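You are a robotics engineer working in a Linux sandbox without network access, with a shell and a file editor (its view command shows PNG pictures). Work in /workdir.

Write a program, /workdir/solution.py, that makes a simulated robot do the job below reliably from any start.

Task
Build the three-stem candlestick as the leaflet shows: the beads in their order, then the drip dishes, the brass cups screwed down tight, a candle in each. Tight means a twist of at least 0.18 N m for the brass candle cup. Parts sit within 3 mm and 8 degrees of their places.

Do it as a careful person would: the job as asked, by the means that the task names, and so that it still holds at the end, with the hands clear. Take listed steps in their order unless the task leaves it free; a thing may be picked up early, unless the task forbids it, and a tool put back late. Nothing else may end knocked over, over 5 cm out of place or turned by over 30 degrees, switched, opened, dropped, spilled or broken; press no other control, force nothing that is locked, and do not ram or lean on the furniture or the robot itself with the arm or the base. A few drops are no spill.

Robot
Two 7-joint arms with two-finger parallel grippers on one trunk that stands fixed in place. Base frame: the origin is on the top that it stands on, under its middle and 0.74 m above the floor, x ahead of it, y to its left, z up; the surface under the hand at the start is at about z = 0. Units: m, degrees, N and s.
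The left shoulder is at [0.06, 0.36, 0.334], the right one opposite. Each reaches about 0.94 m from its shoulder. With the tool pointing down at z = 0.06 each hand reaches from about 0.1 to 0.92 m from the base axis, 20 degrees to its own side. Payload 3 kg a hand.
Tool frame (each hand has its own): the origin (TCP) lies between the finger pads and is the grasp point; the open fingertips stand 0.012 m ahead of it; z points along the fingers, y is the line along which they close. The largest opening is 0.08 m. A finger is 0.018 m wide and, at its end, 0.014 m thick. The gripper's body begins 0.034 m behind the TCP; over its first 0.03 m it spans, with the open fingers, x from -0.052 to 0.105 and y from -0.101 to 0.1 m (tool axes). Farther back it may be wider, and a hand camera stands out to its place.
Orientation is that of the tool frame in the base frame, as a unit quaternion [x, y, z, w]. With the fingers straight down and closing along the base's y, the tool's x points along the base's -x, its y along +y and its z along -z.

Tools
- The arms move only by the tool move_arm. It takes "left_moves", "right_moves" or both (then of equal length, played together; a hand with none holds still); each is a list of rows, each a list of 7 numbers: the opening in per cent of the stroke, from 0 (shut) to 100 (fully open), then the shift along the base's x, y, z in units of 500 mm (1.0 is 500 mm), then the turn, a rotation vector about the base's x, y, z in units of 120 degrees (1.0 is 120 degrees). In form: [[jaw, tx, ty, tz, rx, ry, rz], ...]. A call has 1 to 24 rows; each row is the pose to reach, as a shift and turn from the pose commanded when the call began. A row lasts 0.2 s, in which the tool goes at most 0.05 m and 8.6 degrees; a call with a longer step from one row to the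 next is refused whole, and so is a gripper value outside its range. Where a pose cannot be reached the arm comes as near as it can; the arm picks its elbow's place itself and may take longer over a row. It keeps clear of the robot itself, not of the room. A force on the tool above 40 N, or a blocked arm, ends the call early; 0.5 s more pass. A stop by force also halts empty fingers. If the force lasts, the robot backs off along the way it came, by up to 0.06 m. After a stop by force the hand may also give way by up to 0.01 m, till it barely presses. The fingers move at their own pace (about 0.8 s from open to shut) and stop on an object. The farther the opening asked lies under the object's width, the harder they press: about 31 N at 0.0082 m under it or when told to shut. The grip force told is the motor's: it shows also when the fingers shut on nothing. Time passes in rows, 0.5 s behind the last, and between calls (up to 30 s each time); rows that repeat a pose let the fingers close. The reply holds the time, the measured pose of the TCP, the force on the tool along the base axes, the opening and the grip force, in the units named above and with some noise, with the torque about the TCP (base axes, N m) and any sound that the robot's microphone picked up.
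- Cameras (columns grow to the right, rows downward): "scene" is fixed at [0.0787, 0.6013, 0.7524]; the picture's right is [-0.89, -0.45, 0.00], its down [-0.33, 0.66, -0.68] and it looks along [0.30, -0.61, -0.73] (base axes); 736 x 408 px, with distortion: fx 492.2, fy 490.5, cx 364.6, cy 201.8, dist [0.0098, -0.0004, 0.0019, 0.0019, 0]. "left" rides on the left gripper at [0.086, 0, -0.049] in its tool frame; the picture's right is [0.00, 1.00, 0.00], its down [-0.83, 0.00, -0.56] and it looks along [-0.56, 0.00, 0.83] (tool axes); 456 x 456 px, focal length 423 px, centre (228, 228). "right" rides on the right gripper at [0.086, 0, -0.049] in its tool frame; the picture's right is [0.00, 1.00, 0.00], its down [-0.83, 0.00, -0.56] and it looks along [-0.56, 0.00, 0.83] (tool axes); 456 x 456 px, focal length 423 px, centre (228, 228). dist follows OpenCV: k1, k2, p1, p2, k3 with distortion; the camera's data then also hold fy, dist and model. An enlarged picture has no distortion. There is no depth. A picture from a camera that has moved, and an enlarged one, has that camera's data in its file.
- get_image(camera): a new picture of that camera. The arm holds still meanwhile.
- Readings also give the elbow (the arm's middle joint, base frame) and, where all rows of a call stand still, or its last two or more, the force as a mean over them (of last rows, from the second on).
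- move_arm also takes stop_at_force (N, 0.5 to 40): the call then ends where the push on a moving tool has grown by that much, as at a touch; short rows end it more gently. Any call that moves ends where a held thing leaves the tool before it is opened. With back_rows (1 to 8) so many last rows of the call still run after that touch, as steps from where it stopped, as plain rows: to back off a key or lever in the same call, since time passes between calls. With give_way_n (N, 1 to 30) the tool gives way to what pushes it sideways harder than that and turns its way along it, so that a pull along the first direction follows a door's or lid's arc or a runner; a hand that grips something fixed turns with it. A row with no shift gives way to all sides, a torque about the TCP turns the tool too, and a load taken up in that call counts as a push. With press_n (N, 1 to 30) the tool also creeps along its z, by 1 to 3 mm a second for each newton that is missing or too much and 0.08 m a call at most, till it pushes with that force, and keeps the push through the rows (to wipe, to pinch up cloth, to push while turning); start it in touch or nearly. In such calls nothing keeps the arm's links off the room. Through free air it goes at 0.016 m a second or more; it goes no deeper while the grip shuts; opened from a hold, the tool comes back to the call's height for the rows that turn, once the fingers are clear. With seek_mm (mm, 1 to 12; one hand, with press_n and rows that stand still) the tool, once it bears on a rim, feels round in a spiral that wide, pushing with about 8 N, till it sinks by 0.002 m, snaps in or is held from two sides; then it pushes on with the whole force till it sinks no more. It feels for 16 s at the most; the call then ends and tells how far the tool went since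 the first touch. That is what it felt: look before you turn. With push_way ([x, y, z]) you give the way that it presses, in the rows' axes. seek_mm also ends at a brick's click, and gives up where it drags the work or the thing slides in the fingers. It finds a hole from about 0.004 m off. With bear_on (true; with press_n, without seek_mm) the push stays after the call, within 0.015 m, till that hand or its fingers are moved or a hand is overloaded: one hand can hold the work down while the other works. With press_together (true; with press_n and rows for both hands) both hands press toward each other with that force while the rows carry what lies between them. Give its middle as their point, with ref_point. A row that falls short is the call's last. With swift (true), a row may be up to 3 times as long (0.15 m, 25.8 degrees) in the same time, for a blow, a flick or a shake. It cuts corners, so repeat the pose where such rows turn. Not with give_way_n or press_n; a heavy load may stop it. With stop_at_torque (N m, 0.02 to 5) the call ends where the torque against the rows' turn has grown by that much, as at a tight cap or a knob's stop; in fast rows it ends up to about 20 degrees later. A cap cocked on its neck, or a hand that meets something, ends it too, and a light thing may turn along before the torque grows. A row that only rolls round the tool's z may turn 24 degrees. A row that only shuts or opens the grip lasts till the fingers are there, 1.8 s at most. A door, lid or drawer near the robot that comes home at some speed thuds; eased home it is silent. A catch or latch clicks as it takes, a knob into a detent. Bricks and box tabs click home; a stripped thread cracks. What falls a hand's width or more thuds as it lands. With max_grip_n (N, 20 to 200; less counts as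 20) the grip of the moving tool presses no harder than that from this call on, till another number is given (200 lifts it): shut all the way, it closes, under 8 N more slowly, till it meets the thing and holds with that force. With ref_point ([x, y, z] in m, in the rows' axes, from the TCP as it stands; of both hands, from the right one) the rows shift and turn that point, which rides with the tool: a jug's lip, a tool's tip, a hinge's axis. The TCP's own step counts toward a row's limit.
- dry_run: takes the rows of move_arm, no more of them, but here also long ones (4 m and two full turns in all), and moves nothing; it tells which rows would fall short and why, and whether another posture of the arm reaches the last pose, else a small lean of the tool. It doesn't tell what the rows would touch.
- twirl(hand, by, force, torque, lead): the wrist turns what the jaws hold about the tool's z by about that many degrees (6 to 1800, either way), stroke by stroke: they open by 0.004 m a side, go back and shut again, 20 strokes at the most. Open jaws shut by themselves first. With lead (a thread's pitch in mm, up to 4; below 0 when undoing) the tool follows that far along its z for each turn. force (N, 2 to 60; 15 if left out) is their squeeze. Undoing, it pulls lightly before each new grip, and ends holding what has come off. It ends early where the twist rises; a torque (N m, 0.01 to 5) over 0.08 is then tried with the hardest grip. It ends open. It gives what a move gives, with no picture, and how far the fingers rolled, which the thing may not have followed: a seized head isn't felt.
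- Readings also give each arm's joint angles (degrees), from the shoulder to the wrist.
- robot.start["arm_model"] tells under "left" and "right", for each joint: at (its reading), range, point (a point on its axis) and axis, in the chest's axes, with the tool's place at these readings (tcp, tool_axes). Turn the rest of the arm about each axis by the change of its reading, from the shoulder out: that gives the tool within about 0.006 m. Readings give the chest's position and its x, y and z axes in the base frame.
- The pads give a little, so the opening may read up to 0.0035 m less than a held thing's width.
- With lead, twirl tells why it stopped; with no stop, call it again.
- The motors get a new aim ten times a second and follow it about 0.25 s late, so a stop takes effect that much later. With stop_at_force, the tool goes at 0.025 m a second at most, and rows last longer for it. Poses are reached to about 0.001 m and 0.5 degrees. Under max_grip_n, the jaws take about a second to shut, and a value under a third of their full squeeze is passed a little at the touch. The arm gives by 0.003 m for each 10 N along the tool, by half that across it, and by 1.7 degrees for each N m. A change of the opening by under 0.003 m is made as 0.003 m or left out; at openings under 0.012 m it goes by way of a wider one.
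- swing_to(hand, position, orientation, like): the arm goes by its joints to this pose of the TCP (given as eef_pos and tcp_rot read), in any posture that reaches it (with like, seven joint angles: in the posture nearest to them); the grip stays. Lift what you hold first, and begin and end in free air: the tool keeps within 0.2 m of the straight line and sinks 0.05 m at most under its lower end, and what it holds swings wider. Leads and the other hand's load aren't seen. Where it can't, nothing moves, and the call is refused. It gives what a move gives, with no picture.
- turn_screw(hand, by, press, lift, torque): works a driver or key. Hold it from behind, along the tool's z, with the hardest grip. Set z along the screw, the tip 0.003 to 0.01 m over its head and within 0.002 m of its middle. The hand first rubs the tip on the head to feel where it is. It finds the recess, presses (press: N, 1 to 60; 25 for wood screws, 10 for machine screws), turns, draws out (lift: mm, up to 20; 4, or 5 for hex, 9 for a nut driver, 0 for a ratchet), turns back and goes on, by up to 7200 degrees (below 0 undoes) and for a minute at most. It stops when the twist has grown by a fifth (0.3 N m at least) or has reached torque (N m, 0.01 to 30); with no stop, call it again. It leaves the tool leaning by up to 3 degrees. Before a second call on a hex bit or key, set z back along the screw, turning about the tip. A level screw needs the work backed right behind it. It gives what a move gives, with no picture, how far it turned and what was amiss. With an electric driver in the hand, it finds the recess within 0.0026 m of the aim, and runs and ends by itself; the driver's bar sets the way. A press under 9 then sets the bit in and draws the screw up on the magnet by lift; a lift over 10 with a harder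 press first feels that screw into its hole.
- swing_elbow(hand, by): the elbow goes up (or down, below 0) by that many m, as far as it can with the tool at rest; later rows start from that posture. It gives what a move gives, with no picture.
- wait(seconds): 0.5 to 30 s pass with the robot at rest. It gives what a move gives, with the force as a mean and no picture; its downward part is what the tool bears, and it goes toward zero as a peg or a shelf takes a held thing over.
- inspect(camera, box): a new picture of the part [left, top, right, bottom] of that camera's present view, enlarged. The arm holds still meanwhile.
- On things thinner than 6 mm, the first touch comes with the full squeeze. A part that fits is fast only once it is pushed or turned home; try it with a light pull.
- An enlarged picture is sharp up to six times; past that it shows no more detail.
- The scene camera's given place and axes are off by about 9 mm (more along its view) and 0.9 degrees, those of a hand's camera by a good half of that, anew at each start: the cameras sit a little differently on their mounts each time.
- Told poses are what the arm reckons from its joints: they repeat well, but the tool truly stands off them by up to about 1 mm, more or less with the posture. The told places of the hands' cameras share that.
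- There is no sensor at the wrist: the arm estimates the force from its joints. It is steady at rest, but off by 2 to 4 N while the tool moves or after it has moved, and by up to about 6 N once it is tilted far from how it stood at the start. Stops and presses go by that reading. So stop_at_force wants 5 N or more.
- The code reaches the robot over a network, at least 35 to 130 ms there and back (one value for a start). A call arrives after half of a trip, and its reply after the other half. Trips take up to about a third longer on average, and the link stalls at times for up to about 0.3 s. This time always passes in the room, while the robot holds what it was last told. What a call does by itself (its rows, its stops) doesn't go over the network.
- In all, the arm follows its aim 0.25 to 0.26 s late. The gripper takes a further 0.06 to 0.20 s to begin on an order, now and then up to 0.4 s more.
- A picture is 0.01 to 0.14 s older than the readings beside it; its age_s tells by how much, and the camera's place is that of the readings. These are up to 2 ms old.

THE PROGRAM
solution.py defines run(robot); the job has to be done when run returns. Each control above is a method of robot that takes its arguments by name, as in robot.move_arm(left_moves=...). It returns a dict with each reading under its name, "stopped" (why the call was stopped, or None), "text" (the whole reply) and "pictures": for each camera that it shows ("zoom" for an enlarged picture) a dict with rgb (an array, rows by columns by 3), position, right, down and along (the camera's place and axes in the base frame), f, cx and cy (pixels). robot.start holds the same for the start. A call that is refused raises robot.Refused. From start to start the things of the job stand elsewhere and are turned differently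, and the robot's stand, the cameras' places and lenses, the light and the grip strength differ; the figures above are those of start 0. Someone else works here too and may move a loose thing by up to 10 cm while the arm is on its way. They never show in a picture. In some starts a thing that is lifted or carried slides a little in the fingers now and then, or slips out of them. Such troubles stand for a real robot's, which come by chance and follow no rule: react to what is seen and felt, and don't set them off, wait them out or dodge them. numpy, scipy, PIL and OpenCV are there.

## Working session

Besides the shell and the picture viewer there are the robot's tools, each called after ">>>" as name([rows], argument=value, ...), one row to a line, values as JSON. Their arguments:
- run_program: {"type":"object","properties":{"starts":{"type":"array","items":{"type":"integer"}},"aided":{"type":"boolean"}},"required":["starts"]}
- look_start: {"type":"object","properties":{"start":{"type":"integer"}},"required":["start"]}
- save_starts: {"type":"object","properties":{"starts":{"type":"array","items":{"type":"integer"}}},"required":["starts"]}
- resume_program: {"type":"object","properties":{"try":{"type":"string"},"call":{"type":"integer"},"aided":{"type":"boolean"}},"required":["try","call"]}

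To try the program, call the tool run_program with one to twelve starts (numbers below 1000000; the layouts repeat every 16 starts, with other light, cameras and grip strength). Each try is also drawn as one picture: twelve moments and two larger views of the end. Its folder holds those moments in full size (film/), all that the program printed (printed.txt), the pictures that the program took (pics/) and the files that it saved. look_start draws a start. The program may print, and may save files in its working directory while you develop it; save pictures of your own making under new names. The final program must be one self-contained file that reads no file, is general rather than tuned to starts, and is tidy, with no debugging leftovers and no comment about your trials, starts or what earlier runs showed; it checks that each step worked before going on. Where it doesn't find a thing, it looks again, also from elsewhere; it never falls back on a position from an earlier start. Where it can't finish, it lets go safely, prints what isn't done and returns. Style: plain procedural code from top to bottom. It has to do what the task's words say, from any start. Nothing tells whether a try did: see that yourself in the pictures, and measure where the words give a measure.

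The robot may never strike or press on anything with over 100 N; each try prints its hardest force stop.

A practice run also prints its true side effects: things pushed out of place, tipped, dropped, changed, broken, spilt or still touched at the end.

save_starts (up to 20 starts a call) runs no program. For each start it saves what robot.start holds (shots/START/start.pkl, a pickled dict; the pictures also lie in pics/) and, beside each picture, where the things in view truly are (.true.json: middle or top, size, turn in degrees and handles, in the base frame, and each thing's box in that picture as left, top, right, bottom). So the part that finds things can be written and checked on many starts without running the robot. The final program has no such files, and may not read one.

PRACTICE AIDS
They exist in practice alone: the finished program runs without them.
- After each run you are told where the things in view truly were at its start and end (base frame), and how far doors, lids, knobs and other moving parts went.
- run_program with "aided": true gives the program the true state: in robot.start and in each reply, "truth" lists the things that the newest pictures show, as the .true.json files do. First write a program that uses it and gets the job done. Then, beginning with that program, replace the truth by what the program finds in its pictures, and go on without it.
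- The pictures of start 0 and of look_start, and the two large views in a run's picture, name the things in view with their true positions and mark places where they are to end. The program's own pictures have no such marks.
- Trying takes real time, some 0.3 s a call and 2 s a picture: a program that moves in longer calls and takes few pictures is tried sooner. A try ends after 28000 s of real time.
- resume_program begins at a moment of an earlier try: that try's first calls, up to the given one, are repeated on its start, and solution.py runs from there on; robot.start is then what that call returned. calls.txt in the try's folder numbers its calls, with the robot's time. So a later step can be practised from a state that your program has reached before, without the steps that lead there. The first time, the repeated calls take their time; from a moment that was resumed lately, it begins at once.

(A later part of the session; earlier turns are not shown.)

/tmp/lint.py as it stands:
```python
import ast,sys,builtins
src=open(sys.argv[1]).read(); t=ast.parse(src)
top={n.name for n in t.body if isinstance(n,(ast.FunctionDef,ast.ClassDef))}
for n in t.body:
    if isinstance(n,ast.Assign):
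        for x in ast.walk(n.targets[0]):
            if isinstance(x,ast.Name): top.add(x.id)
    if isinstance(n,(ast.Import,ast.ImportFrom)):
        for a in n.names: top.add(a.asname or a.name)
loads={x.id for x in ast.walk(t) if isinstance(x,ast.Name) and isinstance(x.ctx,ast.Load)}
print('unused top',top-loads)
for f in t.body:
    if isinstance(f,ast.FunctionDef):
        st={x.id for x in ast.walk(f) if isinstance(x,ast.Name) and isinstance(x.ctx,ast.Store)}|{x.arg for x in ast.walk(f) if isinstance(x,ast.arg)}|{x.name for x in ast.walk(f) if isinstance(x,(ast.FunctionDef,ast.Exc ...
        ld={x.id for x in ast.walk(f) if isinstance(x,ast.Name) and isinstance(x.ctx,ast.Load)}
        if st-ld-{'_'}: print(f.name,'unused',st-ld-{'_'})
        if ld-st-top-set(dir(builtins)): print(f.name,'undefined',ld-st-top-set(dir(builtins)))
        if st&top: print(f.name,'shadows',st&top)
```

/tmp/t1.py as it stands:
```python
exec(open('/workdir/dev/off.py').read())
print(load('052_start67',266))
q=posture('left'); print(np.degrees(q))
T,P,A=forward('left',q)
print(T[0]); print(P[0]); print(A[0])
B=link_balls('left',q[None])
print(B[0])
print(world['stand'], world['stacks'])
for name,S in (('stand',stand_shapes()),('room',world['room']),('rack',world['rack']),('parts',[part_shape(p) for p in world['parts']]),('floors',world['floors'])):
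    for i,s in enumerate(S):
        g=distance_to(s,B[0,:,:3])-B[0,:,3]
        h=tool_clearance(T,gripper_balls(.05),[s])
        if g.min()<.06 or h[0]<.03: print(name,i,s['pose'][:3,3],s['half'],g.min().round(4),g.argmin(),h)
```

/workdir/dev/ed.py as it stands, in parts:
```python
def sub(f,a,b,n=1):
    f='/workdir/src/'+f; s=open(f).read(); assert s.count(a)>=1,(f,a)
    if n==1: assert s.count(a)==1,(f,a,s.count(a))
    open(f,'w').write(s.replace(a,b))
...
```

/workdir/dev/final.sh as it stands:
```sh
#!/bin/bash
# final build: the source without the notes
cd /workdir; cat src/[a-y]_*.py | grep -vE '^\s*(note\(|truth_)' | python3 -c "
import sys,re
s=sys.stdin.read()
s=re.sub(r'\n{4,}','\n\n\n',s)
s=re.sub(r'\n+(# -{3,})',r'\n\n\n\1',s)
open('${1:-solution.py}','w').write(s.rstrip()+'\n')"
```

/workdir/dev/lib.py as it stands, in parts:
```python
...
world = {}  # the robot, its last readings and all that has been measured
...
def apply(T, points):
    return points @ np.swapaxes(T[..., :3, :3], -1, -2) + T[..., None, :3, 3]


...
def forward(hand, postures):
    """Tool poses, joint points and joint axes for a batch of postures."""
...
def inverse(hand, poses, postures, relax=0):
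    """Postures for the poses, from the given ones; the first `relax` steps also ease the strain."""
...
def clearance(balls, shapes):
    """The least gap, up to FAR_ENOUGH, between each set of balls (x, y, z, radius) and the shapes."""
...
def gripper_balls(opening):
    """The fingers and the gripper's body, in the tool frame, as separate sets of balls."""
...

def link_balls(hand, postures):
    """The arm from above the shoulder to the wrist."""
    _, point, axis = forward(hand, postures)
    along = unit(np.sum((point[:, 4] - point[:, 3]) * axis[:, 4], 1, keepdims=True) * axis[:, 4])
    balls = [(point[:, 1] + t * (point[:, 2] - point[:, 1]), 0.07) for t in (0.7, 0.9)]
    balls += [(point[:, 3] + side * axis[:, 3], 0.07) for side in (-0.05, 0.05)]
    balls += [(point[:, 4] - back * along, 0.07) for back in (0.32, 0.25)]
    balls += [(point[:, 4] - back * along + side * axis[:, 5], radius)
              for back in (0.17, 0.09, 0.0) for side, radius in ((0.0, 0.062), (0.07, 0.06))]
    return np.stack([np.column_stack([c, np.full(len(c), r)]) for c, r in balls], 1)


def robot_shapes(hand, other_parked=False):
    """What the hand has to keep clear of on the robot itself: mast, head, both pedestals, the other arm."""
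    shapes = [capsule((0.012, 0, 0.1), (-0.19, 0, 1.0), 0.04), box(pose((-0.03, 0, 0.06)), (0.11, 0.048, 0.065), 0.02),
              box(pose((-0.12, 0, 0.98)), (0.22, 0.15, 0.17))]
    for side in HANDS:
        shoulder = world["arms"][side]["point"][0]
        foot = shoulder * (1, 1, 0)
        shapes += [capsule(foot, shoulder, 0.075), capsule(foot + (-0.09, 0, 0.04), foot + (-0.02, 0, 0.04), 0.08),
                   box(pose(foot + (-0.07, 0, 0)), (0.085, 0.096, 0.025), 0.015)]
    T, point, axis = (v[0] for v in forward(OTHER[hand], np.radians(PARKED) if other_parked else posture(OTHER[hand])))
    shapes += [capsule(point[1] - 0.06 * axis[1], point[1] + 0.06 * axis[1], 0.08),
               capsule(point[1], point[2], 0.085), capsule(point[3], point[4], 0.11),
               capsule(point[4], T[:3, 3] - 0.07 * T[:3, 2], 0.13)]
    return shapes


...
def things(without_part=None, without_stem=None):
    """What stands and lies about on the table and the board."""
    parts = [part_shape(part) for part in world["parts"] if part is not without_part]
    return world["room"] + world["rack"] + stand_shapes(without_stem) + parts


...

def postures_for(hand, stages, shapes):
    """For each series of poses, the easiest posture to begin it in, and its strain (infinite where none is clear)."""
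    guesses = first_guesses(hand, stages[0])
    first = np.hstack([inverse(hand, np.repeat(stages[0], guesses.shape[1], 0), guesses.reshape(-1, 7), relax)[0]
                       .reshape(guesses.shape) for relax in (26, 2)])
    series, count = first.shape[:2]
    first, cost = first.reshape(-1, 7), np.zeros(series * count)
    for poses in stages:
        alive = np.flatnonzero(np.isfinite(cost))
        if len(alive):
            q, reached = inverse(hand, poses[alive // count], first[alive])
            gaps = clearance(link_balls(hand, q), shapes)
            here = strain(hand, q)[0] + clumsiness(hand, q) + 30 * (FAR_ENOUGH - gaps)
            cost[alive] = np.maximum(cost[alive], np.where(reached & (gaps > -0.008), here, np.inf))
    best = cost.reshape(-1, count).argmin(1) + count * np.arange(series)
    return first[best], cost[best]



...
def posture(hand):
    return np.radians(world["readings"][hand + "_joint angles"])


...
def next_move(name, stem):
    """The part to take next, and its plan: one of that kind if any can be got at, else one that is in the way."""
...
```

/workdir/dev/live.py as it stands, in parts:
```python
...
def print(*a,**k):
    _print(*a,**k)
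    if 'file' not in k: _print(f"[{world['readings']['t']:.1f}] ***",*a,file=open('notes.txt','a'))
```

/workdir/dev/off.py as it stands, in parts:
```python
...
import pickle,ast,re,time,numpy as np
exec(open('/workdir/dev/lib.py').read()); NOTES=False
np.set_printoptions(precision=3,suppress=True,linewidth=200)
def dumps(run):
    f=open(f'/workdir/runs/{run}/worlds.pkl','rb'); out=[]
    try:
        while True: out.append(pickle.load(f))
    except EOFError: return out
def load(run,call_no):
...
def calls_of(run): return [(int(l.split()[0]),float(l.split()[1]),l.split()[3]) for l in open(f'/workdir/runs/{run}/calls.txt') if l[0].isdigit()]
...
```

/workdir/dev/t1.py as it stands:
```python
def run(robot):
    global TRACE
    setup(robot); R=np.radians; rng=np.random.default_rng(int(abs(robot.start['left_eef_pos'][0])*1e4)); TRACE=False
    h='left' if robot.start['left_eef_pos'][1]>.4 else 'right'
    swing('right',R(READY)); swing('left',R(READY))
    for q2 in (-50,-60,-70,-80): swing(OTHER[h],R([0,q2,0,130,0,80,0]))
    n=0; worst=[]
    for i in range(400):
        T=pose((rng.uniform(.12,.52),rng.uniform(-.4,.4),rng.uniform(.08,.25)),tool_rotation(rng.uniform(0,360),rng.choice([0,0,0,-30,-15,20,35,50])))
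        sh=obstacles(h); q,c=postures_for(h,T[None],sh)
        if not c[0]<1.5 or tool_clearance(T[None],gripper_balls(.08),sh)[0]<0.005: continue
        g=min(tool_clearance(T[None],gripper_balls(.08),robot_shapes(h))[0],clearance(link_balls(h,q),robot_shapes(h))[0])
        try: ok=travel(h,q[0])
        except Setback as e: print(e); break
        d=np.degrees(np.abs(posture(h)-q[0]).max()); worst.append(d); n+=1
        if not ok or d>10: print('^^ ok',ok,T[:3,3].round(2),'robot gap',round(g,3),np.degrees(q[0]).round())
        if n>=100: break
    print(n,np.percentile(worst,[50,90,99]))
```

View /workdir/view/a.png

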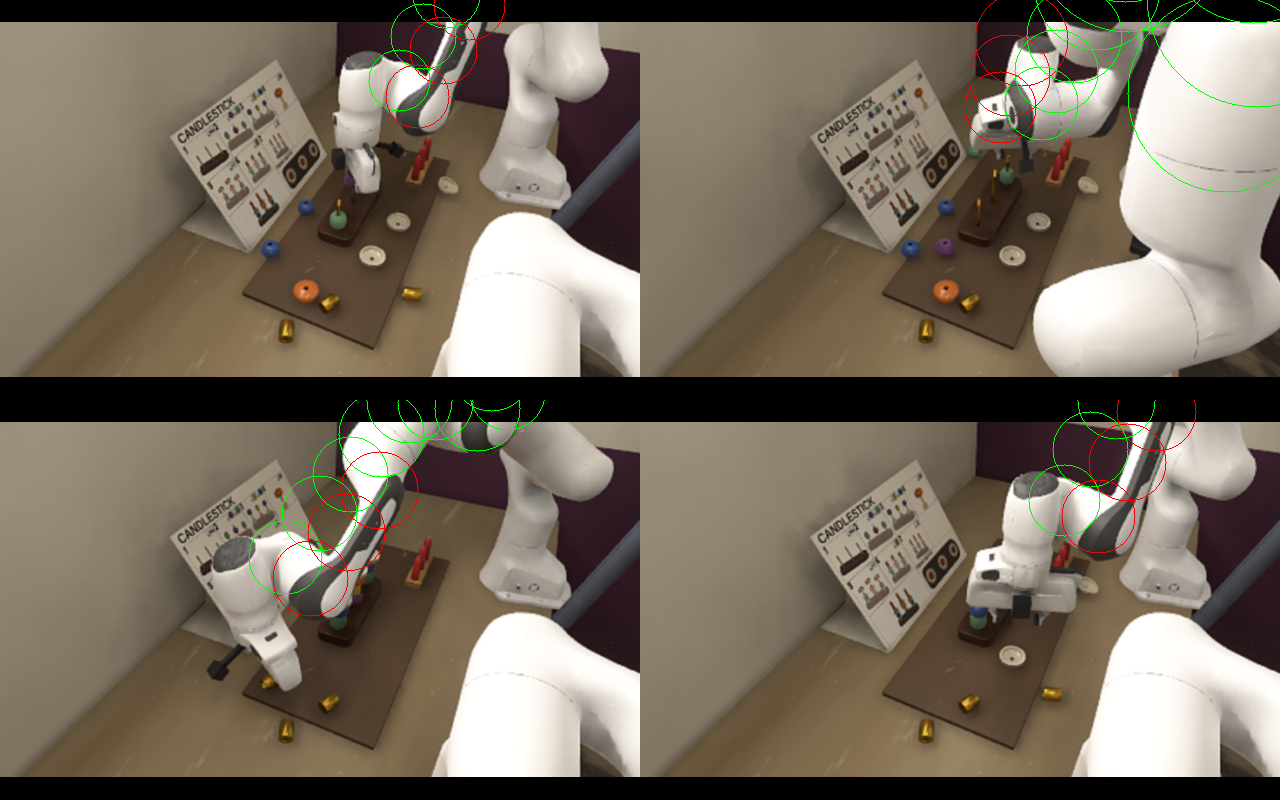

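```bash
cd /workdir && python3 - <<'E'
exec(open('dev/ed.py').read())
E
cat dev/ed.py; python3 - <<'E'
p='/workdir/src/d_coll.py'; s=open(p).read()
old='''    """The arm from above the shoulder to the wrist."""
    _, point, axis = forward(hand, postures)
'''
new='''    """The arm from above the shoulder to the wrist; the forearm bulges to its inner side."""
    _, point, axis = forward(hand, postures)
    inward = axis[:, 5] * (1 if hand == "right" else -1)
'''
assert old in s; s=s.replace(old,new)
old='''    balls += [(point[:, 4] - back * along + side * axis[:, 5], radius)
              for back in (0.17, 0.09, 0.0) for side, radius in ((0.0, 0.062), (0.07, 0.06))]
'''
new='''    balls += [(point[:, 4] - back * along + side * inward, 0.062) for back in (0.17, 0.09, 0.0) for side in (0, 0.075)]
'''
assert old in s; s=s.replace(old,new); open(p,'w').write(s)
E
dev/build.sh dev/lib.py dev/note.py; python3 /tmp/t1.py | tail -8
cat > /tmp/t3.py <<'E'
exec(open('/workdir/dev/off.py').read())
ims=[]
for run in sorted(os.listdir('runs')):
    if not os.path.exists(f'runs/{run}/worlds.pkl') or run<'041': continue
    d=json.load(open(f'runs/{run}/pics/000_scene.json')) if os.path.exists(f'runs/{run}/pics/000_scene.json') else None
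    if not d: continue
    C=calls_of(run)
    for f in sorted(os.listdir(f'runs/{run}/film')):
        t=int(f[3:-5]); n=min(C,key=lambda c:abs(c[1]-t-.5))[0]
        try: load(run,n)
        except Exception: continue
        h='left'
        if h+'_joint angles' not in world['readings']: continue
        q=posture(h); B=link_balls(h,q[None])[0]
        if B[10,2]>.3 or B[10,1]>.15 or len(ims)>=6: continue
        im=cv2.imread(f'runs/{run}/film/{f}'); s=im.shape[1]/736
        R=np.column_stack([d['right'],d['down'],d['along']])
        G=np.vstack(gripper_balls(.04)[3:]); G[:,:3]=apply(forward(h,q)[0][0],G[:,:3])
        for i,b in enumerate(np.vstack([B,G[-4:]])):
            l=(b[:3]-d['position'])@R
            if l[2]<.3: continue
            u=(l[:2]/l[2]*d['f']+(d['cx'],d['cy']))*s+(0,22)
            cv2.circle(im,tuple(int(v) for v in u),int(b[3]/l[2]*d['f']*s),(0,0,255) if i in(7,9,11) else (0,255,0) if i<12 else (255,0,0),1)
        ims.append(im); print(run,f)
ims+=[ims[0]*0]*(6-len(ims))
cv2.imwrite('view/a.png',np.vstack([np.hstack(ims[:3]),np.hstack(ims[3:])]))
E
python3 /tmp/t3.py
```

```text
def sub(f,a,b,n=1):
    f='/workdir/src/'+f; s=open(f).read(); assert s.count(a)>=1,(f,a)
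    if n==1: assert s.count(a)==1,(f,a,s.count(a))
    open(f,'w').write(s.replace(a,b))
def between(f,a,b,new):
    f='/workdir/src/'+f; s=open(f).read(); i=s.index(a); j=s.index(b,i+1) if b else len(s)
    open(f,'w').write(s[:i]+new+s[j:])
stand 2 [ 0.386 -0.139  0.059] [0.013 0.012] 0.0253 11 [0.03]
stand 3 [ 0.386 -0.049  0.068] [0.    0.068] 0.0428 11 [0.03]
room 0 [ 0.663 -0.042  0.109] [0.05  0.214 0.16 ] 0.1634 10 [0.024]
parts 5 [ 0.445 -0.365  0.027] [0.013 0.013] 0.1807 10 [0.015]
parts 10 [ 0.28  -0.225  0.053] [0.008 0.039] 0.0522 11 [0.03]
parts 13 [ 0.525 -0.258  0.018] [0.013 0.012] 0.1556 10 [-0.002]
floors 0 [ 0.   0.  -0.5] [3.  3.  0.5] 0.0979 11 [0.018]
floors 1 [ 0.352 -0.05   0.   ] [0.14  0.32  0.012] 0.0859 11 [0.016]
041_start49 07_787s.png
041_start52 05_297s.png
041_start52 07_639s.png
041_start55 09_1243s.png
041_start57 06_447s.png
041_start63 06_508s.png
```

View /workdir/view/a.png

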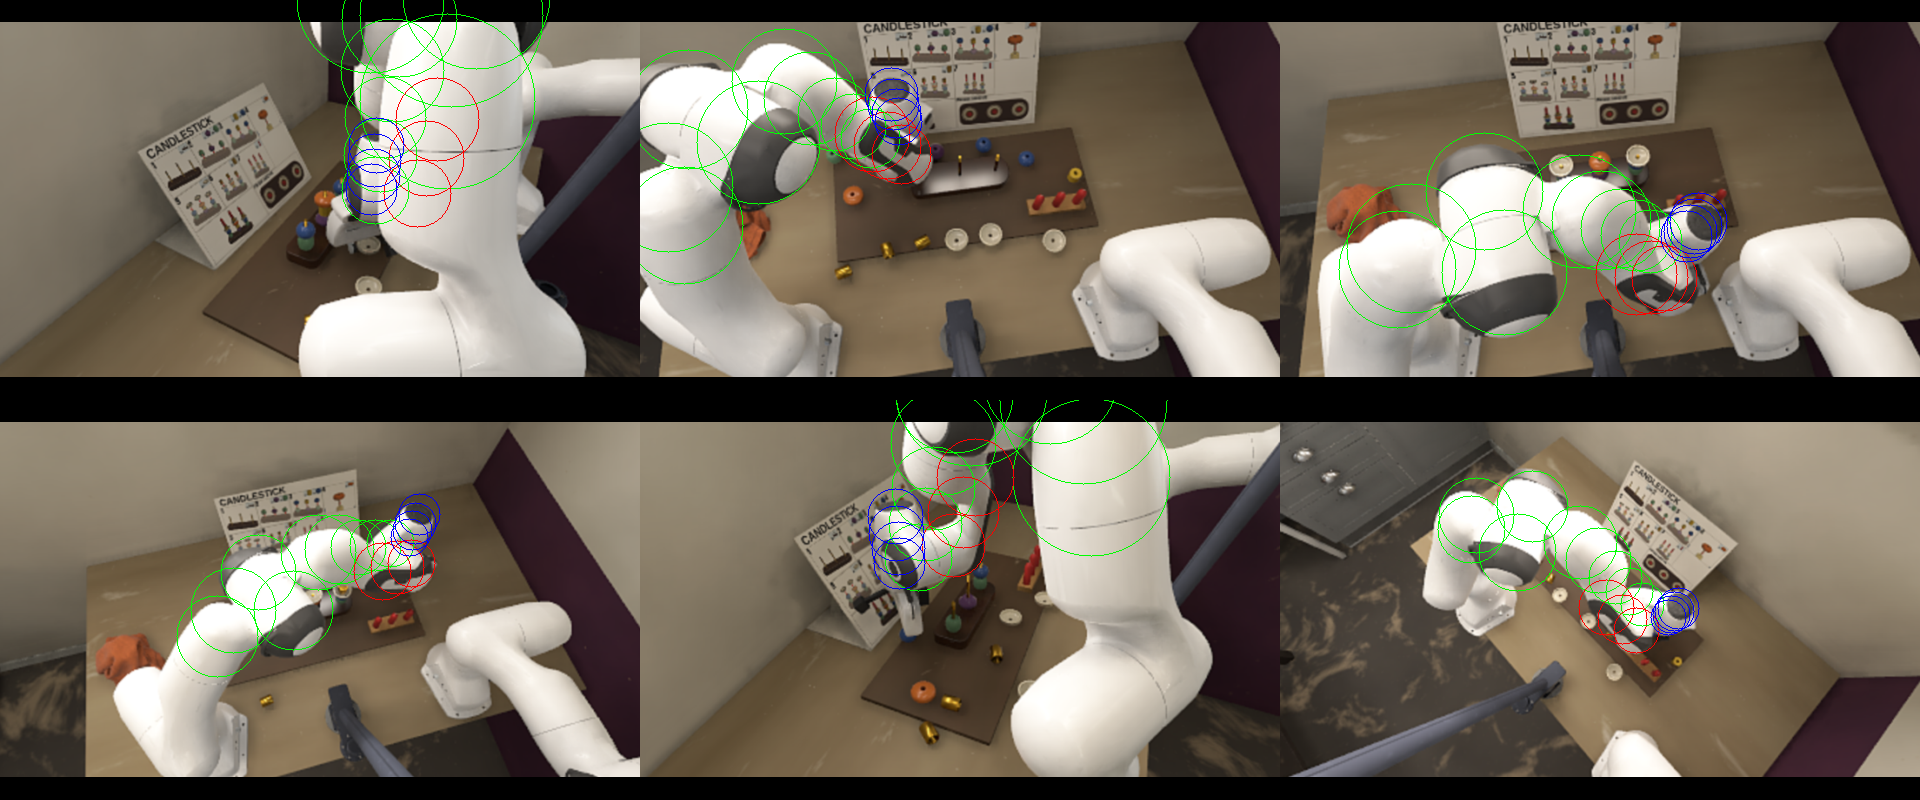

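```bash
cd /workdir; python3 /tmp/t1.py | grep stand; nproc; ls dev; ls runs/*/worlds.pkl | wc -l
```

```text
stand 0 [ 0.386 -0.049  0.   ] [0.04  0.118 0.042] 0.0559 11 [0.03]
stand 1 [ 0.386 -0.139  0.059] [0.    0.059] -0.0116 11 [0.03]
stand 2 [ 0.386 -0.139  0.059] [0.013 0.012] 0.0253 11 [0.03]
stand 3 [ 0.386 -0.049  0.068] [0.    0.068] 0.0428 11 [0.03]
2
base0.py
brief.sh
build.sh
cal.pkl
cal1.py
chaos.py
collect.py
data.py
ed.py
exp.py
exp2.py
exp3.py
exp4.py
exp5.py
fake.py
final.sh
fits.pkl
go_on.py
kin.py
lib.py
live.py
look.py
mont.py
note.py
off.py
p1.py
p2.py
probe_head.py
resume.sh
show.sh
solution_051.py
src_v1
src_v2
src_v3
src_v4
stem1.py
stub.py
t1.py
t10.py
t11.py
t12.py
t13.py
t14.py
t15.py
t16.py
t17.py
t18.py
t19.py
t2.py
t20.py
t21.py
t22.py
t3.py
t4.py
t5.py
t6.py
t7.py
t8.py
t9.py
trace.py
u1.py
u10.py
u11.py
u12.py
u13.py
u14.py
u15.py
u16.py
u17.py
u18.py
u19.py
u2.py
u3.py
u4.py
u5.py
u6.py
u7.py
u8.py
u9.py
v1.py
v2.py
v3.py
v4.py
v5.py
v6.py
v7.py
verdict.py
39
```

```bash
cd /workdir && cat > dev/w1.py <<'E'
import sys
exec(open('/workdir/dev/off.py').read())
src=open('/workdir/dev/lib.py').read()
def variant(sign,thr):
    i=src.index('def link_balls'); j=src.index('def robot_shapes')
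    s=src[i:j]
    if not sign: s=s.replace('(1 if hand == "right" else -1)','1').replace('0.075','0.068')
    exec(s,globals())
    i=src.index('def postures_for'); j=src.index('# ---',i)
    exec(src[i:j].replace('-0.008',str(thr)),globals())
runs=[r for r in sorted(os.listdir('runs')) if os.path.exists(f'runs/{r}/worlds.pkl') and r>='041' and r[:3] not in('045','046','047','048','049','050')]
for run in runs[int(sys.argv[1])::2]:
    for n,tag,w in dumps(run):
        if tag[0]!='advance': continue
        out=[]
        for v in ((1,0.0),(1,-0.008),(0,-0.008)):
            variant(*v); load(run,n); world.setdefault('rack',[])
            if not all('sure' in p for p in world['parts']): break
            try:
                part,plan=next_move(tag[1],tag[2]); out.append((round(plan['cost'],1),plan['hand'][0],'stem' in plan))
            except Setback as e: out.append((99,))
            except Exception as e: out.append((98,repr(e)))
            if out[0][0]<5: break
        if len(out)>1: print(run,n,tag[1:],out,flush=True)
E
(OMP_NUM_THREADS=1 timeout 560 python3 dev/w1.py 0 > /tmp/w0.txt 2>&1 &) ; OMP_NUM_THREADS=1 timeout 560 python3 dev/w1.py 1 > /tmp/w1.txt 2>&1; sleep 2; cat /tmp/w0.txt /tmp/w1.txt | sed 's/np.float64//g'
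```

```text
041_start55 297 ('purple', 1) [((5.4), 'r', False), ((5.4), 'r', False), ((5.4), 'r', False)]
041_start55 602 ('dish', 1) [((7.1), 'l', False), ((7.1), 'l', False), ((7.1), 'l', False)]
043_start61 843 ('cup', 1) [((6.2), 'r', False), ((6.2), 'r', False), ((6.1), 'r', False)]
044_start52 735 ('dish', 1) [((6.4), 'l', False), ((6.4), 'l', False), ((6.4), 'l', False)]
```

```bash
cd /workdir && python3 - <<'E'
exec(open('dev/ed.py').read())
sub('d_coll.py','(gaps > -0.008)','(gaps > 0)')
E
dev/build.sh dev/lib.py dev/note.py; cat > /tmp/t4.py <<'E'
exec(open('/workdir/dev/off.py').read())
runs=[r for r in sorted(os.listdir('runs')) if os.path.exists(f'runs/{r}/worlds.pkl') and r>='041']
print([(r,len(dumps(r)),sum(all('sure' in p for p in w['parts']) for n,t,w in dumps(r))) for r in runs])
NOTES=True
note=print
load('052_start67',256)
part,plan=next_move('green',2)
for c,T,q in plan['picks'][:5]:
    q2=inverse(plan['hand'],T[None],[q])[0]
    print(c,np.degrees(q2[0]),clearance(link_balls(plan['hand'],q2),things(part)))
E
python3 /tmp/t4.py
```

```text
[('041_start49', 27, 27), ('041_start52', 21, 21), ('041_start53', 20, 20), ('041_start54', 21, 21), ('041_start55', 24, 24), ('041_start57', 20, 20), ('041_start63', 25, 25), ('043_start48', 28, 28), ('043_start50', 25, 25), ('043_start51', 24, 24), ('043_start56', 24, 24), ('043_start61', 24, 24), ('044_start49', 36, 36), ('044_start52', 35, 35), ('044_start54', 65, 65), ('044_start57', 41, 41), ('044_start60', 45, 45), ('044_start62', 44, 44), ('045_start48', 21, 21), ('046_start48', 7, 7), ('047_start48', 26, 26), ('048_start48', 24, 24), ('049_start48', 14, 14), ('050_start48', 8, 8), ('052_start67', 24, 24), ('052_start71', 26, 26)]
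plan green [ 0.525 -0.258  0.018] [ 1.    -0.019  0.   ] left 70.0 0.0 3.8862411732777122 None
1.3604378245848228 [ 63.456  61.222 -11.402  74.294 -12.062  34.689  67.056] [0.027]
1.487712438561926 [ 61.354  65.717  -6.981  62.725 -20.49   50.756  68.648] [0.03]
3.2539255912598914 [ 62.64   58.837 -11.063  82.235  -5.967  20.384  64.351] [0.005]
```

```bash
cd /workdir && dev/final.sh && python3 /tmp/lint.py solution.py; awk 'length>120' solution.py; wc -l solution.py; diff dev/solution_051.py solution.py; cp solution.py dev/solution_053.py
```

```text
unused top {'run'}
1966 solution.py
321c321
<     """The arm from above the shoulder to the wrist."""
---
>     """The arm from above the shoulder to the wrist; the forearm bulges to its inner side."""
322a323
>     inward = axis[:, 5] * (1 if hand == "right" else -1)
327,328c328
<     balls += [(point[:, 4] - back * along + side * axis[:, 5], radius)
<               for back in (0.17, 0.09, 0.0) for side, radius in ((0.0, 0.062), (0.07, 0.06))]
---
>     balls += [(point[:, 4] - back * along + side * inward, 0.062) for back in (0.17, 0.09, 0.0) for side in (0, 0.075)]
383c383
<             cost[alive] = np.maximum(cost[alive], np.where(reached & (gaps > -0.008), here, np.inf))
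---
>             cost[alive] = np.maximum(cost[alive], np.where(reached & (gaps > 0), here, np.inf))
```

>>> run_program(starts=[72,73,74,75,76,77,78,79,83,87])

```text
start 72: the program ran to its end; ended at 1975 s after 1203 calls; force stops 0; side effects: none; picture: runs/053_start72/film.png
truly, at the start (base frame, m): green barrel bead middle [0.452, 0.087, 0.029], turned -143.0 degrees; blue round bead middle [0.442, -0.355, 0.028], turned -86.0 degrees; drip dish middle [0.193, -0.306, 0.011], turned -180.0 degrees; purple spindle bead middle [0.49, -0.151, 0.028], turned -69.0 degrees; yellow drum bead middle [0.361, -0.398, 0.027], turned 47.0 degrees; orange disc bead middle [0.375, 0.12, 0.023], turned -90.0 degrees; drip dish middle [0.242, -0.149, 0.02], turned 140.0 degrees; green barrel bead middle [0.522, -0.23, 0.019], turned -87.0 degrees; blue round bead middle [0.48, -0.043, 0.028], turned -72.0 degrees; drip dish middle [0.27, -0.24, 0.02], turned -90.0 degrees; red candle middle [0.28, -0.325, 0.053], turned -90.0 degrees; red candle middle [0.28, -0.375, 0.053], turned -90.0 degrees; red candle middle [0.28, -0.425, 0.053], turned -90.0 degrees; brass candle cup middle [0.224, 0.01, 0.026], turned -93.0 degrees; brass candle cup middle [0.231, 0.095, 0.026], turned -118.0 degrees; brass candle cup middle [0.335, 0.219, 0.014], turned 140.0 degrees
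truly, at the end (base frame, m): green barrel bead middle [0.386, -0.24, 0.059], turned -68.0 degrees; blue round bead middle [0.386, -0.24, 0.092], turned -86.0 degrees; drip dish middle [0.386, -0.149, 0.134], turned -111.0 degrees; purple spindle bead middle [0.385, -0.149, 0.058], turned 1.0 degrees; yellow drum bead middle [0.385, -0.149, 0.089], turned 97.0 degrees; orange disc bead middle [0.385, -0.149, 0.115], turned -60.0 degrees; drip dish middle [0.385, -0.06, 0.116], turned 130.0 degrees; green barrel bead middle [0.385, -0.06, 0.059], turned 73.0 degrees; blue round bead middle [0.384, -0.06, 0.092], turned 19.0 degrees; drip dish middle [0.385, -0.24, 0.116], turned -90.0 degrees; red candle middle [0.386, -0.24, 0.169], turned -59.0 degrees; red candle middle [0.384, -0.06, 0.169], turned 171.0 degrees; red candle middle [0.385, -0.15, 0.187], turned -19.0 degrees; brass candle cup middle [0.386, -0.24, 0.131], turned 3.0 degrees; brass candle cup middle [0.384, -0.06, 0.131], turned 20.0 degrees; brass candle cup middle [0.385, -0.15, 0.149], turned -171.0 degrees
cup for stem 1: the cup part is not where it was
cup for stem 3: stopped while lifting a part: stopped in row 5 (right hand): the held thing left the tool; the commanded pose is now the measured one

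start 73: the program ran to its end; ended at 1600 s after 958 calls; force stops 0; side effects: none; picture: runs/053_start73/film.png
truly, at the start (base frame, m): green barrel bead middle [0.56, 0.254, 0.017], turned 179.0 degrees; blue round bead middle [0.359, -0.261, 0.028], turned -163.0 degrees; drip dish middle [0.217, -0.179, 0.02], turned -76.0 degrees; purple spindle bead middle [0.375, 0.14, 0.028], turned -90.0 degrees; yellow drum bead middle [0.487, -0.295, 0.027], turned -114.0 degrees; orange disc bead middle [0.375, 0.22, 0.023], turned -90.0 degrees; drip dish middle [0.175, 0.125, 0.008], turned 11.0 degrees; green barrel bead middle [0.475, -0.079, 0.029], turned -76.0 degrees; blue round bead middle [0.482, 0.084, 0.028], turned -154.0 degrees; drip dish middle [0.279, -0.073, 0.02], turned -103.0 degrees; red candle middle [0.28, -0.225, 0.053], turned -90.0 degrees; red candle middle [0.28, -0.275, 0.053], turned -90.0 degrees; red candle middle [0.28, -0.325, 0.053], turned -90.0 degrees; brass candle cup middle [0.27, 0.062, 0.026], turned -63.0 degrees; brass candle cup middle [0.326, 0.295, 0.014], turned -37.0 degrees; brass candle cup middle [0.311, 0.228, 0.026], turned 3.0 degrees
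truly, at the end (base frame, m): green barrel bead middle [0.385, 0.04, 0.059], turned 139.0 degrees; blue round bead middle [0.385, -0.14, 0.092], turned -123.0 degrees; drip dish middle [0.384, -0.05, 0.134], turned -46.0 degrees; purple spindle bead middle [0.386, -0.05, 0.058], turned -97.0 degrees; yellow drum bead middle [0.385, -0.051, 0.089], turned 116.0 degrees; orange disc bead middle [0.384, -0.05, 0.115], turned -80.0 degrees; drip dish middle [0.385, 0.04, 0.116], turned 21.0 degrees; green barrel bead middle [0.386, -0.14, 0.059], turned -56.0 degrees; blue round bead middle [0.384, 0.04, 0.092], turned 86.0 degrees; drip dish middle [0.385, -0.14, 0.116], turned -173.0 degrees; red candle middle [0.385, -0.14, 0.169], turned -125.0 degrees; red candle middle [0.385, 0.039, 0.169], turned -120.0 degrees; red candle middle [0.385, -0.05, 0.187], turned -160.0 degrees; brass candle cup middle [0.385, -0.14, 0.131], turned -175.0 degrees; brass candle cup middle [0.385, -0.05, 0.149], turned -91.0 degrees; brass candle cup middle [0.385, 0.04, 0.131], turned 93.0 degrees
candle for stem 1: stopped while lifting a part: stopped in row 4 (left hand): the held thing left the tool; the commanded pose is now the measured one

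start 74: the program ran to its end; ended at 1751 s after 1034 calls; force stops 0; side effects: none; picture: runs/053_start74/film.png
truly, at the start (base frame, m): green barrel bead middle [0.477, 0.234, 0.029], turned 75.0 degrees; blue round bead middle [0.521, -0.111, 0.02], turned 96.0 degrees; drip dish middle [0.247, 0.091, 0.02], turned -45.0 degrees; purple spindle bead middle [0.481, 0.017, 0.028], turned -55.0 degrees; yellow drum bead middle [0.475, -0.329, 0.027], turned 147.0 degrees; orange disc bead middle [0.38, 0.265, 0.023], turned 76.0 degrees; drip dish middle [0.228, -0.035, 0.02], turned 0.0 degrees; green barrel bead middle [0.472, -0.264, 0.029], turned -113.0 degrees; blue round bead middle [0.487, 0.144, 0.028], turned -62.0 degrees; drip dish middle [0.259, -0.164, 0.02], turned 31.0 degrees; red candle middle [0.28, -0.225, 0.053], turned -90.0 degrees; red candle middle [0.28, -0.275, 0.053], turned -90.0 degrees; red candle middle [0.28, -0.325, 0.053], turned -90.0 degrees; brass candle cup middle [0.313, -0.096, 0.026], turned 173.0 degrees; brass candle cup middle [0.237, 0.166, 0.026], turned -27.0 degrees; brass candle cup middle [0.145, 0.251, 0.014], turned -3.0 degrees
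truly, at the end (base frame, m): green barrel bead middle [0.384, 0.039, 0.059], turned 26.0 degrees; blue round bead middle [0.385, 0.039, 0.092], turned -49.0 degrees; drip dish middle [0.384, 0.04, 0.116], turned -66.0 degrees; purple spindle bead middle [0.383, -0.05, 0.058], turned 34.0 degrees; yellow drum bead middle [0.384, -0.05, 0.089], turned -173.0 degrees; orange disc bead middle [0.384, -0.05, 0.115], turned -85.0 degrees; drip dish middle [0.383, -0.05, 0.134], turned -11.0 degrees; green barrel bead middle [0.383, -0.141, 0.059], turned -22.0 degrees; blue round bead middle [0.383, -0.141, 0.092], turned -72.0 degrees; drip dish middle [0.383, -0.14, 0.116], turned -159.0 degrees; red candle middle [0.383, -0.14, 0.169], turned -61.0 degrees; red candle middle [0.385, 0.04, 0.169], turned -60.0 degrees; red candle middle [0.384, -0.05, 0.187], turned -160.0 degrees; brass candle cup middle [0.385, 0.04, 0.131], turned -12.0 degrees; brass candle cup middle [0.383, -0.14, 0.131], turned -10.0 degrees; brass candle cup middle [0.384, -0.05, 0.149], turned -19.0 degrees
cup for stem 1: the cup part is not where it was

start 75: the program ran to its end; ended at 1861 s after 1166 calls; force stops 0; side effects: none; picture: runs/053_start75/film.png
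truly, at the start (base frame, m): green barrel bead middle [0.447, 0.251, 0.029], turned 31.0 degrees; blue round bead middle [0.469, -0.101, 0.028], turned -121.0 degrees; drip dish middle [0.209, 0.04, 0.017], turned 40.0 degrees; purple spindle bead middle [0.486, 0.075, 0.028], turned -176.0 degrees; yellow drum bead middle [0.32, -0.368, 0.027], turned 178.0 degrees; orange disc bead middle [0.354, 0.221, 0.023], turned -168.0 degrees; drip dish middle [0.232, -0.095, 0.02], turned -12.0 degrees; green barrel bead middle [0.417, -0.268, 0.029], turned 49.0 degrees; blue round bead middle [0.397, 0.149, 0.028], turned 117.0 degrees; drip dish middle [0.184, -0.26, 0.008], turned 91.0 degrees; red candle middle [0.28, -0.225, 0.053], turned -90.0 degrees; red candle middle [0.28, -0.275, 0.053], turned -90.0 degrees; red candle middle [0.28, -0.325, 0.053], turned -90.0 degrees; brass candle cup middle [0.291, 0.13, 0.026], turned 137.0 degrees; brass candle cup middle [0.259, 0.184, 0.026], turned 169.0 degrees; brass candle cup middle [0.162, 0.274, 0.014], turned -17.0 degrees
truly, at the end (base frame, m): green barrel bead middle [0.383, 0.04, 0.059], turned 1.0 degrees; blue round bead middle [0.383, -0.14, 0.092], turned -161.0 degrees; drip dish middle [0.383, 0.041, 0.116], turned 44.0 degrees; purple spindle bead middle [0.384, -0.049, 0.058], turned 167.0 degrees; yellow drum bead middle [0.383, -0.05, 0.089], turned 148.0 degrees; orange disc bead middle [0.384, -0.05, 0.115], turned 42.0 degrees; drip dish middle [0.382, -0.14, 0.116], turned 34.0 degrees; green barrel bead middle [0.383, -0.139, 0.059], turned -171.0 degrees; blue round bead middle [0.384, 0.04, 0.092], turned 107.0 degrees; drip dish middle [0.384, -0.05, 0.134], turned -42.0 degrees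; red candle middle [0.383, -0.139, 0.169], turned -52.0 degrees; red candle middle [0.383, 0.041, 0.169], turned -34.0 degrees; red candle middle [0.383, -0.05, 0.187], turned -51.0 degrees; brass candle cup middle [0.383, -0.14, 0.131], turned 51.0 degrees; brass candle cup middle [0.384, 0.04, 0.131], turned 160.0 degrees; brass candle cup middle [0.383, -0.05, 0.149], turned 14.0 degrees
dish for stem 1: stopped while lifting a part: stopped in row 5 (left hand): the held thing left the tool; the commanded pose is now the measured one
cup for stem 3: the left arm was stopped on its way: stopped (left hand): the held thing left the tool; the commanded pose is now the measured one
cup for stem 2: stopped while lifting a part: stopped in row 4 (right hand): the held thing left the tool; the commanded pose is now the measured one

start 76: the program ran to its end; ended at 1602 s after 993 calls; force stops 0; side effects: none; picture: runs/053_start76/film.png
truly, at the start (base frame, m): green barrel bead middle [0.442, 0.259, 0.029], turned -62.0 degrees; blue round bead middle [0.48, -0.108, 0.028], turned -116.0 degrees; drip dish middle [0.262, -0.144, 0.02], turned -155.0 degrees; purple spindle bead middle [0.375, 0.14, 0.028], turned -90.0 degrees; yellow drum bead middle [0.347, -0.321, 0.027], turned -9.0 degrees; orange disc bead middle [0.354, 0.207, 0.023], turned -96.0 degrees; drip dish middle [0.223, -0.047, 0.02], turned -172.0 degrees; green barrel bead middle [0.466, 0.03, 0.029], turned -3.0 degrees; blue round bead middle [0.487, 0.135, 0.028], turned -62.0 degrees; drip dish middle [0.197, -0.254, 0.013], turned 76.0 degrees; red candle middle [0.28, -0.225, 0.053], turned -90.0 degrees; red candle middle [0.28, -0.275, 0.053], turned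 -90.0 degrees; red candle middle [0.28, -0.325, 0.053], turned -90.0 degrees; brass candle cup middle [0.244, 0.079, 0.026], turned -111.0 degrees; brass candle cup middle [0.188, 0.162, 0.014], turned 174.0 degrees; brass candle cup middle [0.321, 0.266, 0.026], turned -60.0 degrees
truly, at the end (base frame, m): green barrel bead middle [0.385, 0.04, 0.059], turned -114.0 degrees; blue round bead middle [0.381, -0.14, 0.092], turned -47.0 degrees; drip dish middle [0.38, -0.14, 0.116], turned 162.0 degrees; purple spindle bead middle [0.383, -0.05, 0.058], turned 139.0 degrees; yellow drum bead middle [0.383, -0.05, 0.089], turned 50.0 degrees; orange disc bead middle [0.382, -0.05, 0.115], turned -27.0 degrees; drip dish middle [0.386, 0.04, 0.116], turned -153.0 degrees; green barrel bead middle [0.38, -0.14, 0.059], turned 6.0 degrees; blue round bead middle [0.385, 0.041, 0.092], turned -83.0 degrees; drip dish middle [0.382, -0.049, 0.134], turned -114.0 degrees; red candle middle [0.386, 0.04, 0.169], turned -1.0 degrees; red candle middle [0.38, -0.14, 0.169], turned -140.0 degrees; red candle middle [0.383, -0.05, 0.187], turned -160.0 degrees; brass candle cup middle [0.381, -0.14, 0.131], turned 161.0 degrees; brass candle cup middle [0.385, 0.04, 0.131], turned 15.0 degrees; brass candle cup middle [0.383, -0.05, 0.149], turned -135.0 degrees
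cup for stem 2: the cup part is not where it was

start 77: the program ran to its end; ended at 1913 s after 1131 calls; force stops 0; side effects: none; picture: runs/053_start77/film.png
truly, at the start (base frame, m): green barrel bead middle [0.4, 0.27, 0.029], turned -90.0 degrees; blue round bead middle [0.296, -0.183, 0.028], turned 147.0 degrees; drip dish middle [0.22, 0.09, 0.02], turned -90.0 degrees; purple spindle bead middle [0.325, 0.19, 0.028], turned -90.0 degrees; yellow drum bead middle [0.475, -0.278, 0.015], turned -91.0 degrees; orange disc bead middle [0.325, 0.27, 0.023], turned -90.0 degrees; drip dish middle [0.158, 0.006, 0.017], turned 106.0 degrees; green barrel bead middle [0.417, -0.045, 0.029], turned 64.0 degrees; blue round bead middle [0.421, 0.092, 0.028], turned -64.0 degrees; drip dish middle [0.131, -0.147, 0.008], turned 140.0 degrees; red candle middle [0.23, -0.175, 0.053], turned -90.0 degrees; red candle middle [0.23, -0.225, 0.053], turned -90.0 degrees; red candle middle [0.23, -0.275, 0.053], turned -90.0 degrees; brass candle cup middle [0.087, 0.114, 0.014], turned 3.0 degrees; brass candle cup middle [0.044, 0.248, 0.014], turned 168.0 degrees; brass candle cup middle [0.271, 0.267, 0.026], turned -160.0 degrees
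truly, at the end (base frame, m): green barrel bead middle [0.333, 0.09, 0.059], turned 10.0 degrees; blue round bead middle [0.333, -0.09, 0.092], turned 147.0 degrees; drip dish middle [0.334, 0.089, 0.116], turned -150.0 degrees; purple spindle bead middle [0.334, 0.0, 0.058], turned -47.0 degrees; orange disc bead middle [0.333, -0.001, 0.115], turned -80.0 degrees; drip dish middle [0.333, -0.001, 0.134], turned -25.0 degrees; green barrel bead middle [0.333, -0.091, 0.059], turned -150.0 degrees; blue round bead middle [0.334, 0.09, 0.092], turned 116.0 degrees; drip dish middle [0.333, -0.091, 0.116], turned -70.0 degrees; red candle middle [0.333, -0.091, 0.169], turned -151.0 degrees; red candle middle [0.334, 0.09, 0.169], turned -150.0 degrees; red candle middle [0.333, -0.001, 0.187], turned 161.0 degrees; brass candle cup middle [0.334, 0.09, 0.131], turned 124.0 degrees; brass candle cup middle [0.334, 0.0, 0.149], turned 46.0 degrees; brass candle cup middle [0.333, -0.09, 0.131], turned -27.0 degrees
yellow for stem 2: the left arm was stopped on its way: stopped (left hand): the held thing left the tool; the commanded pose is now the measured one

start 78: the program ran to its end; ended at 1736 s after 995 calls; force stops 0; side effects: none; picture: runs/053_start78/film.png
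truly, at the start (base frame, m): green barrel bead middle [0.556, 0.228, 0.017], turned -51.0 degrees; blue round bead middle [0.362, -0.173, 0.028], turned -179.0 degrees; purple spindle bead middle [0.481, 0.006, 0.028], turned 162.0 degrees; yellow drum bead middle [0.523, -0.357, 0.015], turned 87.0 degrees; orange disc bead middle [0.351, 0.259, 0.023], turned 28.0 degrees; drip dish middle [0.289, -0.038, 0.02], turned -126.0 degrees; green barrel bead middle [0.474, -0.147, 0.029], turned 75.0 degrees; blue round bead middle [0.449, 0.168, 0.028], turned -179.0 degrees; red candle middle [0.28, -0.175, 0.053], turned -90.0 degrees; red candle middle [0.28, -0.225, 0.053], turned -90.0 degrees; red candle middle [0.28, -0.275, 0.053], turned -90.0 degrees; brass candle cup middle [0.3, 0.153, 0.026], turned 4.0 degrees; brass candle cup middle [0.239, 0.313, 0.026], turned -84.0 degrees; candlestick leaflet middle [0.635, -0.008, 0.133], turned -90.0 degrees; candlestick base middle [0.385, 0.0, 0.076], turned -90.0 degrees; candlestick board middle [0.355, 0.0, 0.014], turned -90.0 degrees
truly, at the end (base frame, m): green barrel bead middle [0.384, 0.089, 0.059], turned 109.0 degrees; blue round bead middle [0.384, -0.09, 0.092], turned -78.0 degrees; drip dish middle [0.385, 0.09, 0.116], turned 177.0 degrees; purple spindle bead middle [0.384, 0.0, 0.058], turned 143.0 degrees; yellow drum bead middle [0.384, -0.001, 0.089], turned -40.0 degrees; orange disc bead middle [0.384, 0.0, 0.115], turned -112.0 degrees; drip dish middle [0.384, -0.091, 0.116], turned -107.0 degrees; green barrel bead middle [0.384, -0.09, 0.059], turned 44.0 degrees; blue round bead middle [0.384, 0.09, 0.092], turned 130.0 degrees; drip dish middle [0.385, -0.001, 0.134],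 turned 52.0 degrees; red candle middle [0.384, -0.09, 0.169], turned -50.0 degrees; red candle middle [0.384, 0.09, 0.169], turned -80.0 degrees; red candle middle [0.384, 0.0, 0.187], turned 10.0 degrees; brass candle cup middle [0.384, 0.09, 0.131], turned -53.0 degrees; brass candle cup middle [0.384, -0.09, 0.131], turned 143.0 degrees; brass candle cup middle [0.384, 0.0, 0.149], turned 130.0 degrees

start 79: the program ran to its end; ended at 1578 s after 940 calls; force stops 0; side effects: none; picture: runs/053_start79/film.png
truly, at the start (base frame, m): green barrel bead middle [0.449, 0.369, 0.029], turned 109.0 degrees; blue round bead middle [0.463, -0.083, 0.028], turned -85.0 degrees; drip dish middle [0.234, 0.202, 0.02], turned 110.0 degrees; purple spindle bead middle [0.354, 0.239, 0.028], turned 168.0 degrees; yellow drum bead middle [0.363, -0.25, 0.027], turned 174.0 degrees; orange disc bead middle [0.375, 0.32, 0.023], turned -90.0 degrees; drip dish middle [0.243, 0.059, 0.02], turned 42.0 degrees; green barrel bead middle [0.491, 0.034, 0.029], turned -71.0 degrees; blue round bead middle [0.441, 0.217, 0.028], turned -160.0 degrees; drip dish middle [0.188, -0.129, 0.008], turned -132.0 degrees; red candle middle [0.28, -0.125, 0.053], turned -90.0 degrees; red candle middle [0.28, -0.175, 0.053], turned -90.0 degrees; red candle middle [0.28, -0.225, 0.053], turned -90.0 degrees; brass candle cup middle [0.269, -0.021, 0.026], turned -148.0 degrees; brass candle cup middle [0.25, 0.277, 0.026], turned -155.0 degrees; brass candle cup middle [0.258, 0.36, 0.026], turned -168.0 degrees
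truly, at the end (base frame, m): green barrel bead middle [0.386, 0.14, 0.059], turned 109.0 degrees; blue round bead middle [0.384, -0.04, 0.092], turned -116.0 degrees; drip dish middle [0.386, 0.14, 0.116], turned 99.0 degrees; purple spindle bead middle [0.385, 0.05, 0.058], turned -173.0 degrees; yellow drum bead middle [0.385, 0.049, 0.089], turned 83.0 degrees; orange disc bead middle [0.385, 0.05, 0.115], turned -51.0 degrees; drip dish middle [0.384, -0.04, 0.116], turned 31.0 degrees; green barrel bead middle [0.384, -0.04, 0.059], turned 29.0 degrees; blue round bead middle [0.386, 0.14, 0.092], turned 160.0 degrees; drip dish middle [0.384, 0.049, 0.134], turned 67.0 degrees; red candle middle [0.384, -0.04, 0.169], turned -110.0 degrees; red candle middle [0.386, 0.139, 0.169], turned -130.0 degrees; red candle middle [0.385, 0.05, 0.187], turned -120.0 degrees; brass candle cup middle [0.384, -0.04, 0.131], turned 10.0 degrees; brass candle cup middle [0.385, 0.14, 0.131], turned 111.0 degrees; brass candle cup middle [0.385, 0.05, 0.149], turned 6.0 degrees
green for stem 3: the green part is not where it was

start 83: the program ran to its end; ended at 1628 s after 997 calls; force stops 0; side effects: none; picture: runs/053_start83/film.png
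truly, at the start (base frame, m): green barrel bead middle [0.442, 0.235, 0.029], turned -147.0 degrees; blue round bead middle [0.484, 0.002, 0.028], turned -46.0 degrees; drip dish middle [0.288, 0.078, 0.02], turned -23.0 degrees; purple spindle bead middle [0.427, 0.12, 0.028], turned 109.0 degrees; yellow drum bead middle [0.445, -0.365, 0.027], turned 75.0 degrees; orange disc bead middle [0.375, 0.22, 0.023], turned -90.0 degrees; drip dish middle [0.27, -0.05, 0.02], turned -90.0 degrees; green barrel bead middle [0.526, -0.258, 0.018], turned -92.0 degrees; blue round bead middle [0.493, 0.156, 0.028], turned 3.0 degrees; drip dish middle [0.197, -0.245, 0.013], turned -167.0 degrees; red candle middle [0.28, -0.225, 0.053], turned -90.0 degrees; red candle middle [0.28, -0.275, 0.053], turned -90.0 degrees; red candle middle [0.28, -0.325, 0.053], turned -90.0 degrees; brass candle cup middle [0.186, 0.129, 0.014], turned -161.0 degrees; brass candle cup middle [0.371, 0.31, 0.014], turned -156.0 degrees; brass candle cup middle [0.319, 0.229, 0.026], turned 26.0 degrees
truly, at the end (base frame, m): green barrel bead middle [0.384, -0.141, 0.059], turned -68.0 degrees; blue round bead middle [0.384, -0.14, 0.092], turned 35.0 degrees; drip dish middle [0.384, 0.04, 0.116], turned -103.0 degrees; purple spindle bead middle [0.384, -0.05, 0.058], turned 129.0 degrees; yellow drum bead middle [0.384, -0.05, 0.089], turned 123.0 degrees; orange disc bead middle [0.384, -0.05, 0.115], turned 110.0 degrees; drip dish middle [0.385, -0.14, 0.116], turned -90.0 degrees; green barrel bead middle [0.384, 0.04, 0.059], turned 164.0 degrees; blue round bead middle [0.383, 0.039, 0.092], turned -157.0 degrees; drip dish middle [0.384, -0.05, 0.134], turned 70.0 degrees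; red candle middle [0.384, -0.14, 0.169], turned -81.0 degrees; red candle middle [0.384, 0.04, 0.169], turned -120.0 degrees; red candle middle [0.384, -0.05, 0.187], turned -150.0 degrees; brass candle cup middle [0.385, -0.14, 0.131], turned -86.0 degrees; brass candle cup middle [0.384, -0.05, 0.149], turned 27.0 degrees; brass candle cup middle [0.384, 0.04, 0.131], turned 90.0 degrees
green for stem 3: the green part is not where it was

start 87: the program ran to its end; ended at 1729 s after 998 calls; force stops 0; side effects: none; picture: runs/053_start87/film.png
truly, at the start (base frame, m): green barrel bead middle [0.431, 0.295, 0.029], turned -178.0 degrees; blue round bead middle [0.391, -0.202, 0.028], turned 101.0 degrees; drip dish middle [0.167, 0.031, 0.02], turned 55.0 degrees; purple spindle bead middle [0.46, 0.158, 0.019], turned 20.0 degrees; yellow drum bead middle [0.33, -0.288, 0.027], turned -94.0 degrees; orange disc bead middle [0.316, 0.225, 0.023], turned -19.0 degrees; drip dish middle [0.136, 0.15, 0.008], turned 1.0 degrees; green barrel bead middle [0.438, 0.015, 0.029], turned -61.0 degrees; blue round bead middle [0.44, 0.084, 0.028], turned 36.0 degrees; drip dish middle [0.153, -0.111, 0.015], turned -68.0 degrees; red candle middle [0.23, -0.175, 0.053], turned -90.0 degrees; red candle middle [0.23, -0.225, 0.053], turned -90.0 degrees; red candle middle [0.23, -0.275, 0.053], turned -90.0 degrees; brass candle cup middle [0.242, -0.008, 0.026], turned 8.0 degrees; brass candle cup middle [0.095, 0.201, 0.014], turned 10.0 degrees; brass candle cup middle [0.243, 0.279, 0.026], turned -15.0 degrees
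truly, at the end (base frame, m): green barrel bead middle [0.334, 0.091, 0.059], turned 160.0 degrees; blue round bead middle [0.329, -0.088, 0.092], turned 90.0 degrees; drip dish middle [0.328, -0.089, 0.116], turned 34.0 degrees; purple spindle bead middle [0.33, 0.001, 0.058], turned -60.0 degrees; yellow drum bead middle [0.33, 0.001, 0.089], turned 165.0 degrees; orange disc bead middle [0.33, 0.002, 0.115], turned 80.0 degrees; drip dish middle [0.333, 0.092, 0.116], turned -31.0 degrees; green barrel bead middle [0.328, -0.088, 0.059], turned 147.0 degrees; blue round bead middle [0.333, 0.092, 0.092], turned -145.0 degrees; drip dish middle [0.33, 0.001, 0.134], turned 24.0 degrees; red candle middle [0.328, -0.089, 0.169], turned -130.0 degrees; red candle middle [0.333, 0.091, 0.169], turned 10.0 degrees; red candle middle [0.331, 0.001, 0.187], turned 161.0 degrees; brass candle cup middle [0.334, 0.091, 0.131], turned 47.0 degrees; brass candle cup middle [0.328, -0.089, 0.131], turned -33.0 degrees; brass candle cup middle [0.331, 0.001, 0.149], turned 88.0 degrees
```

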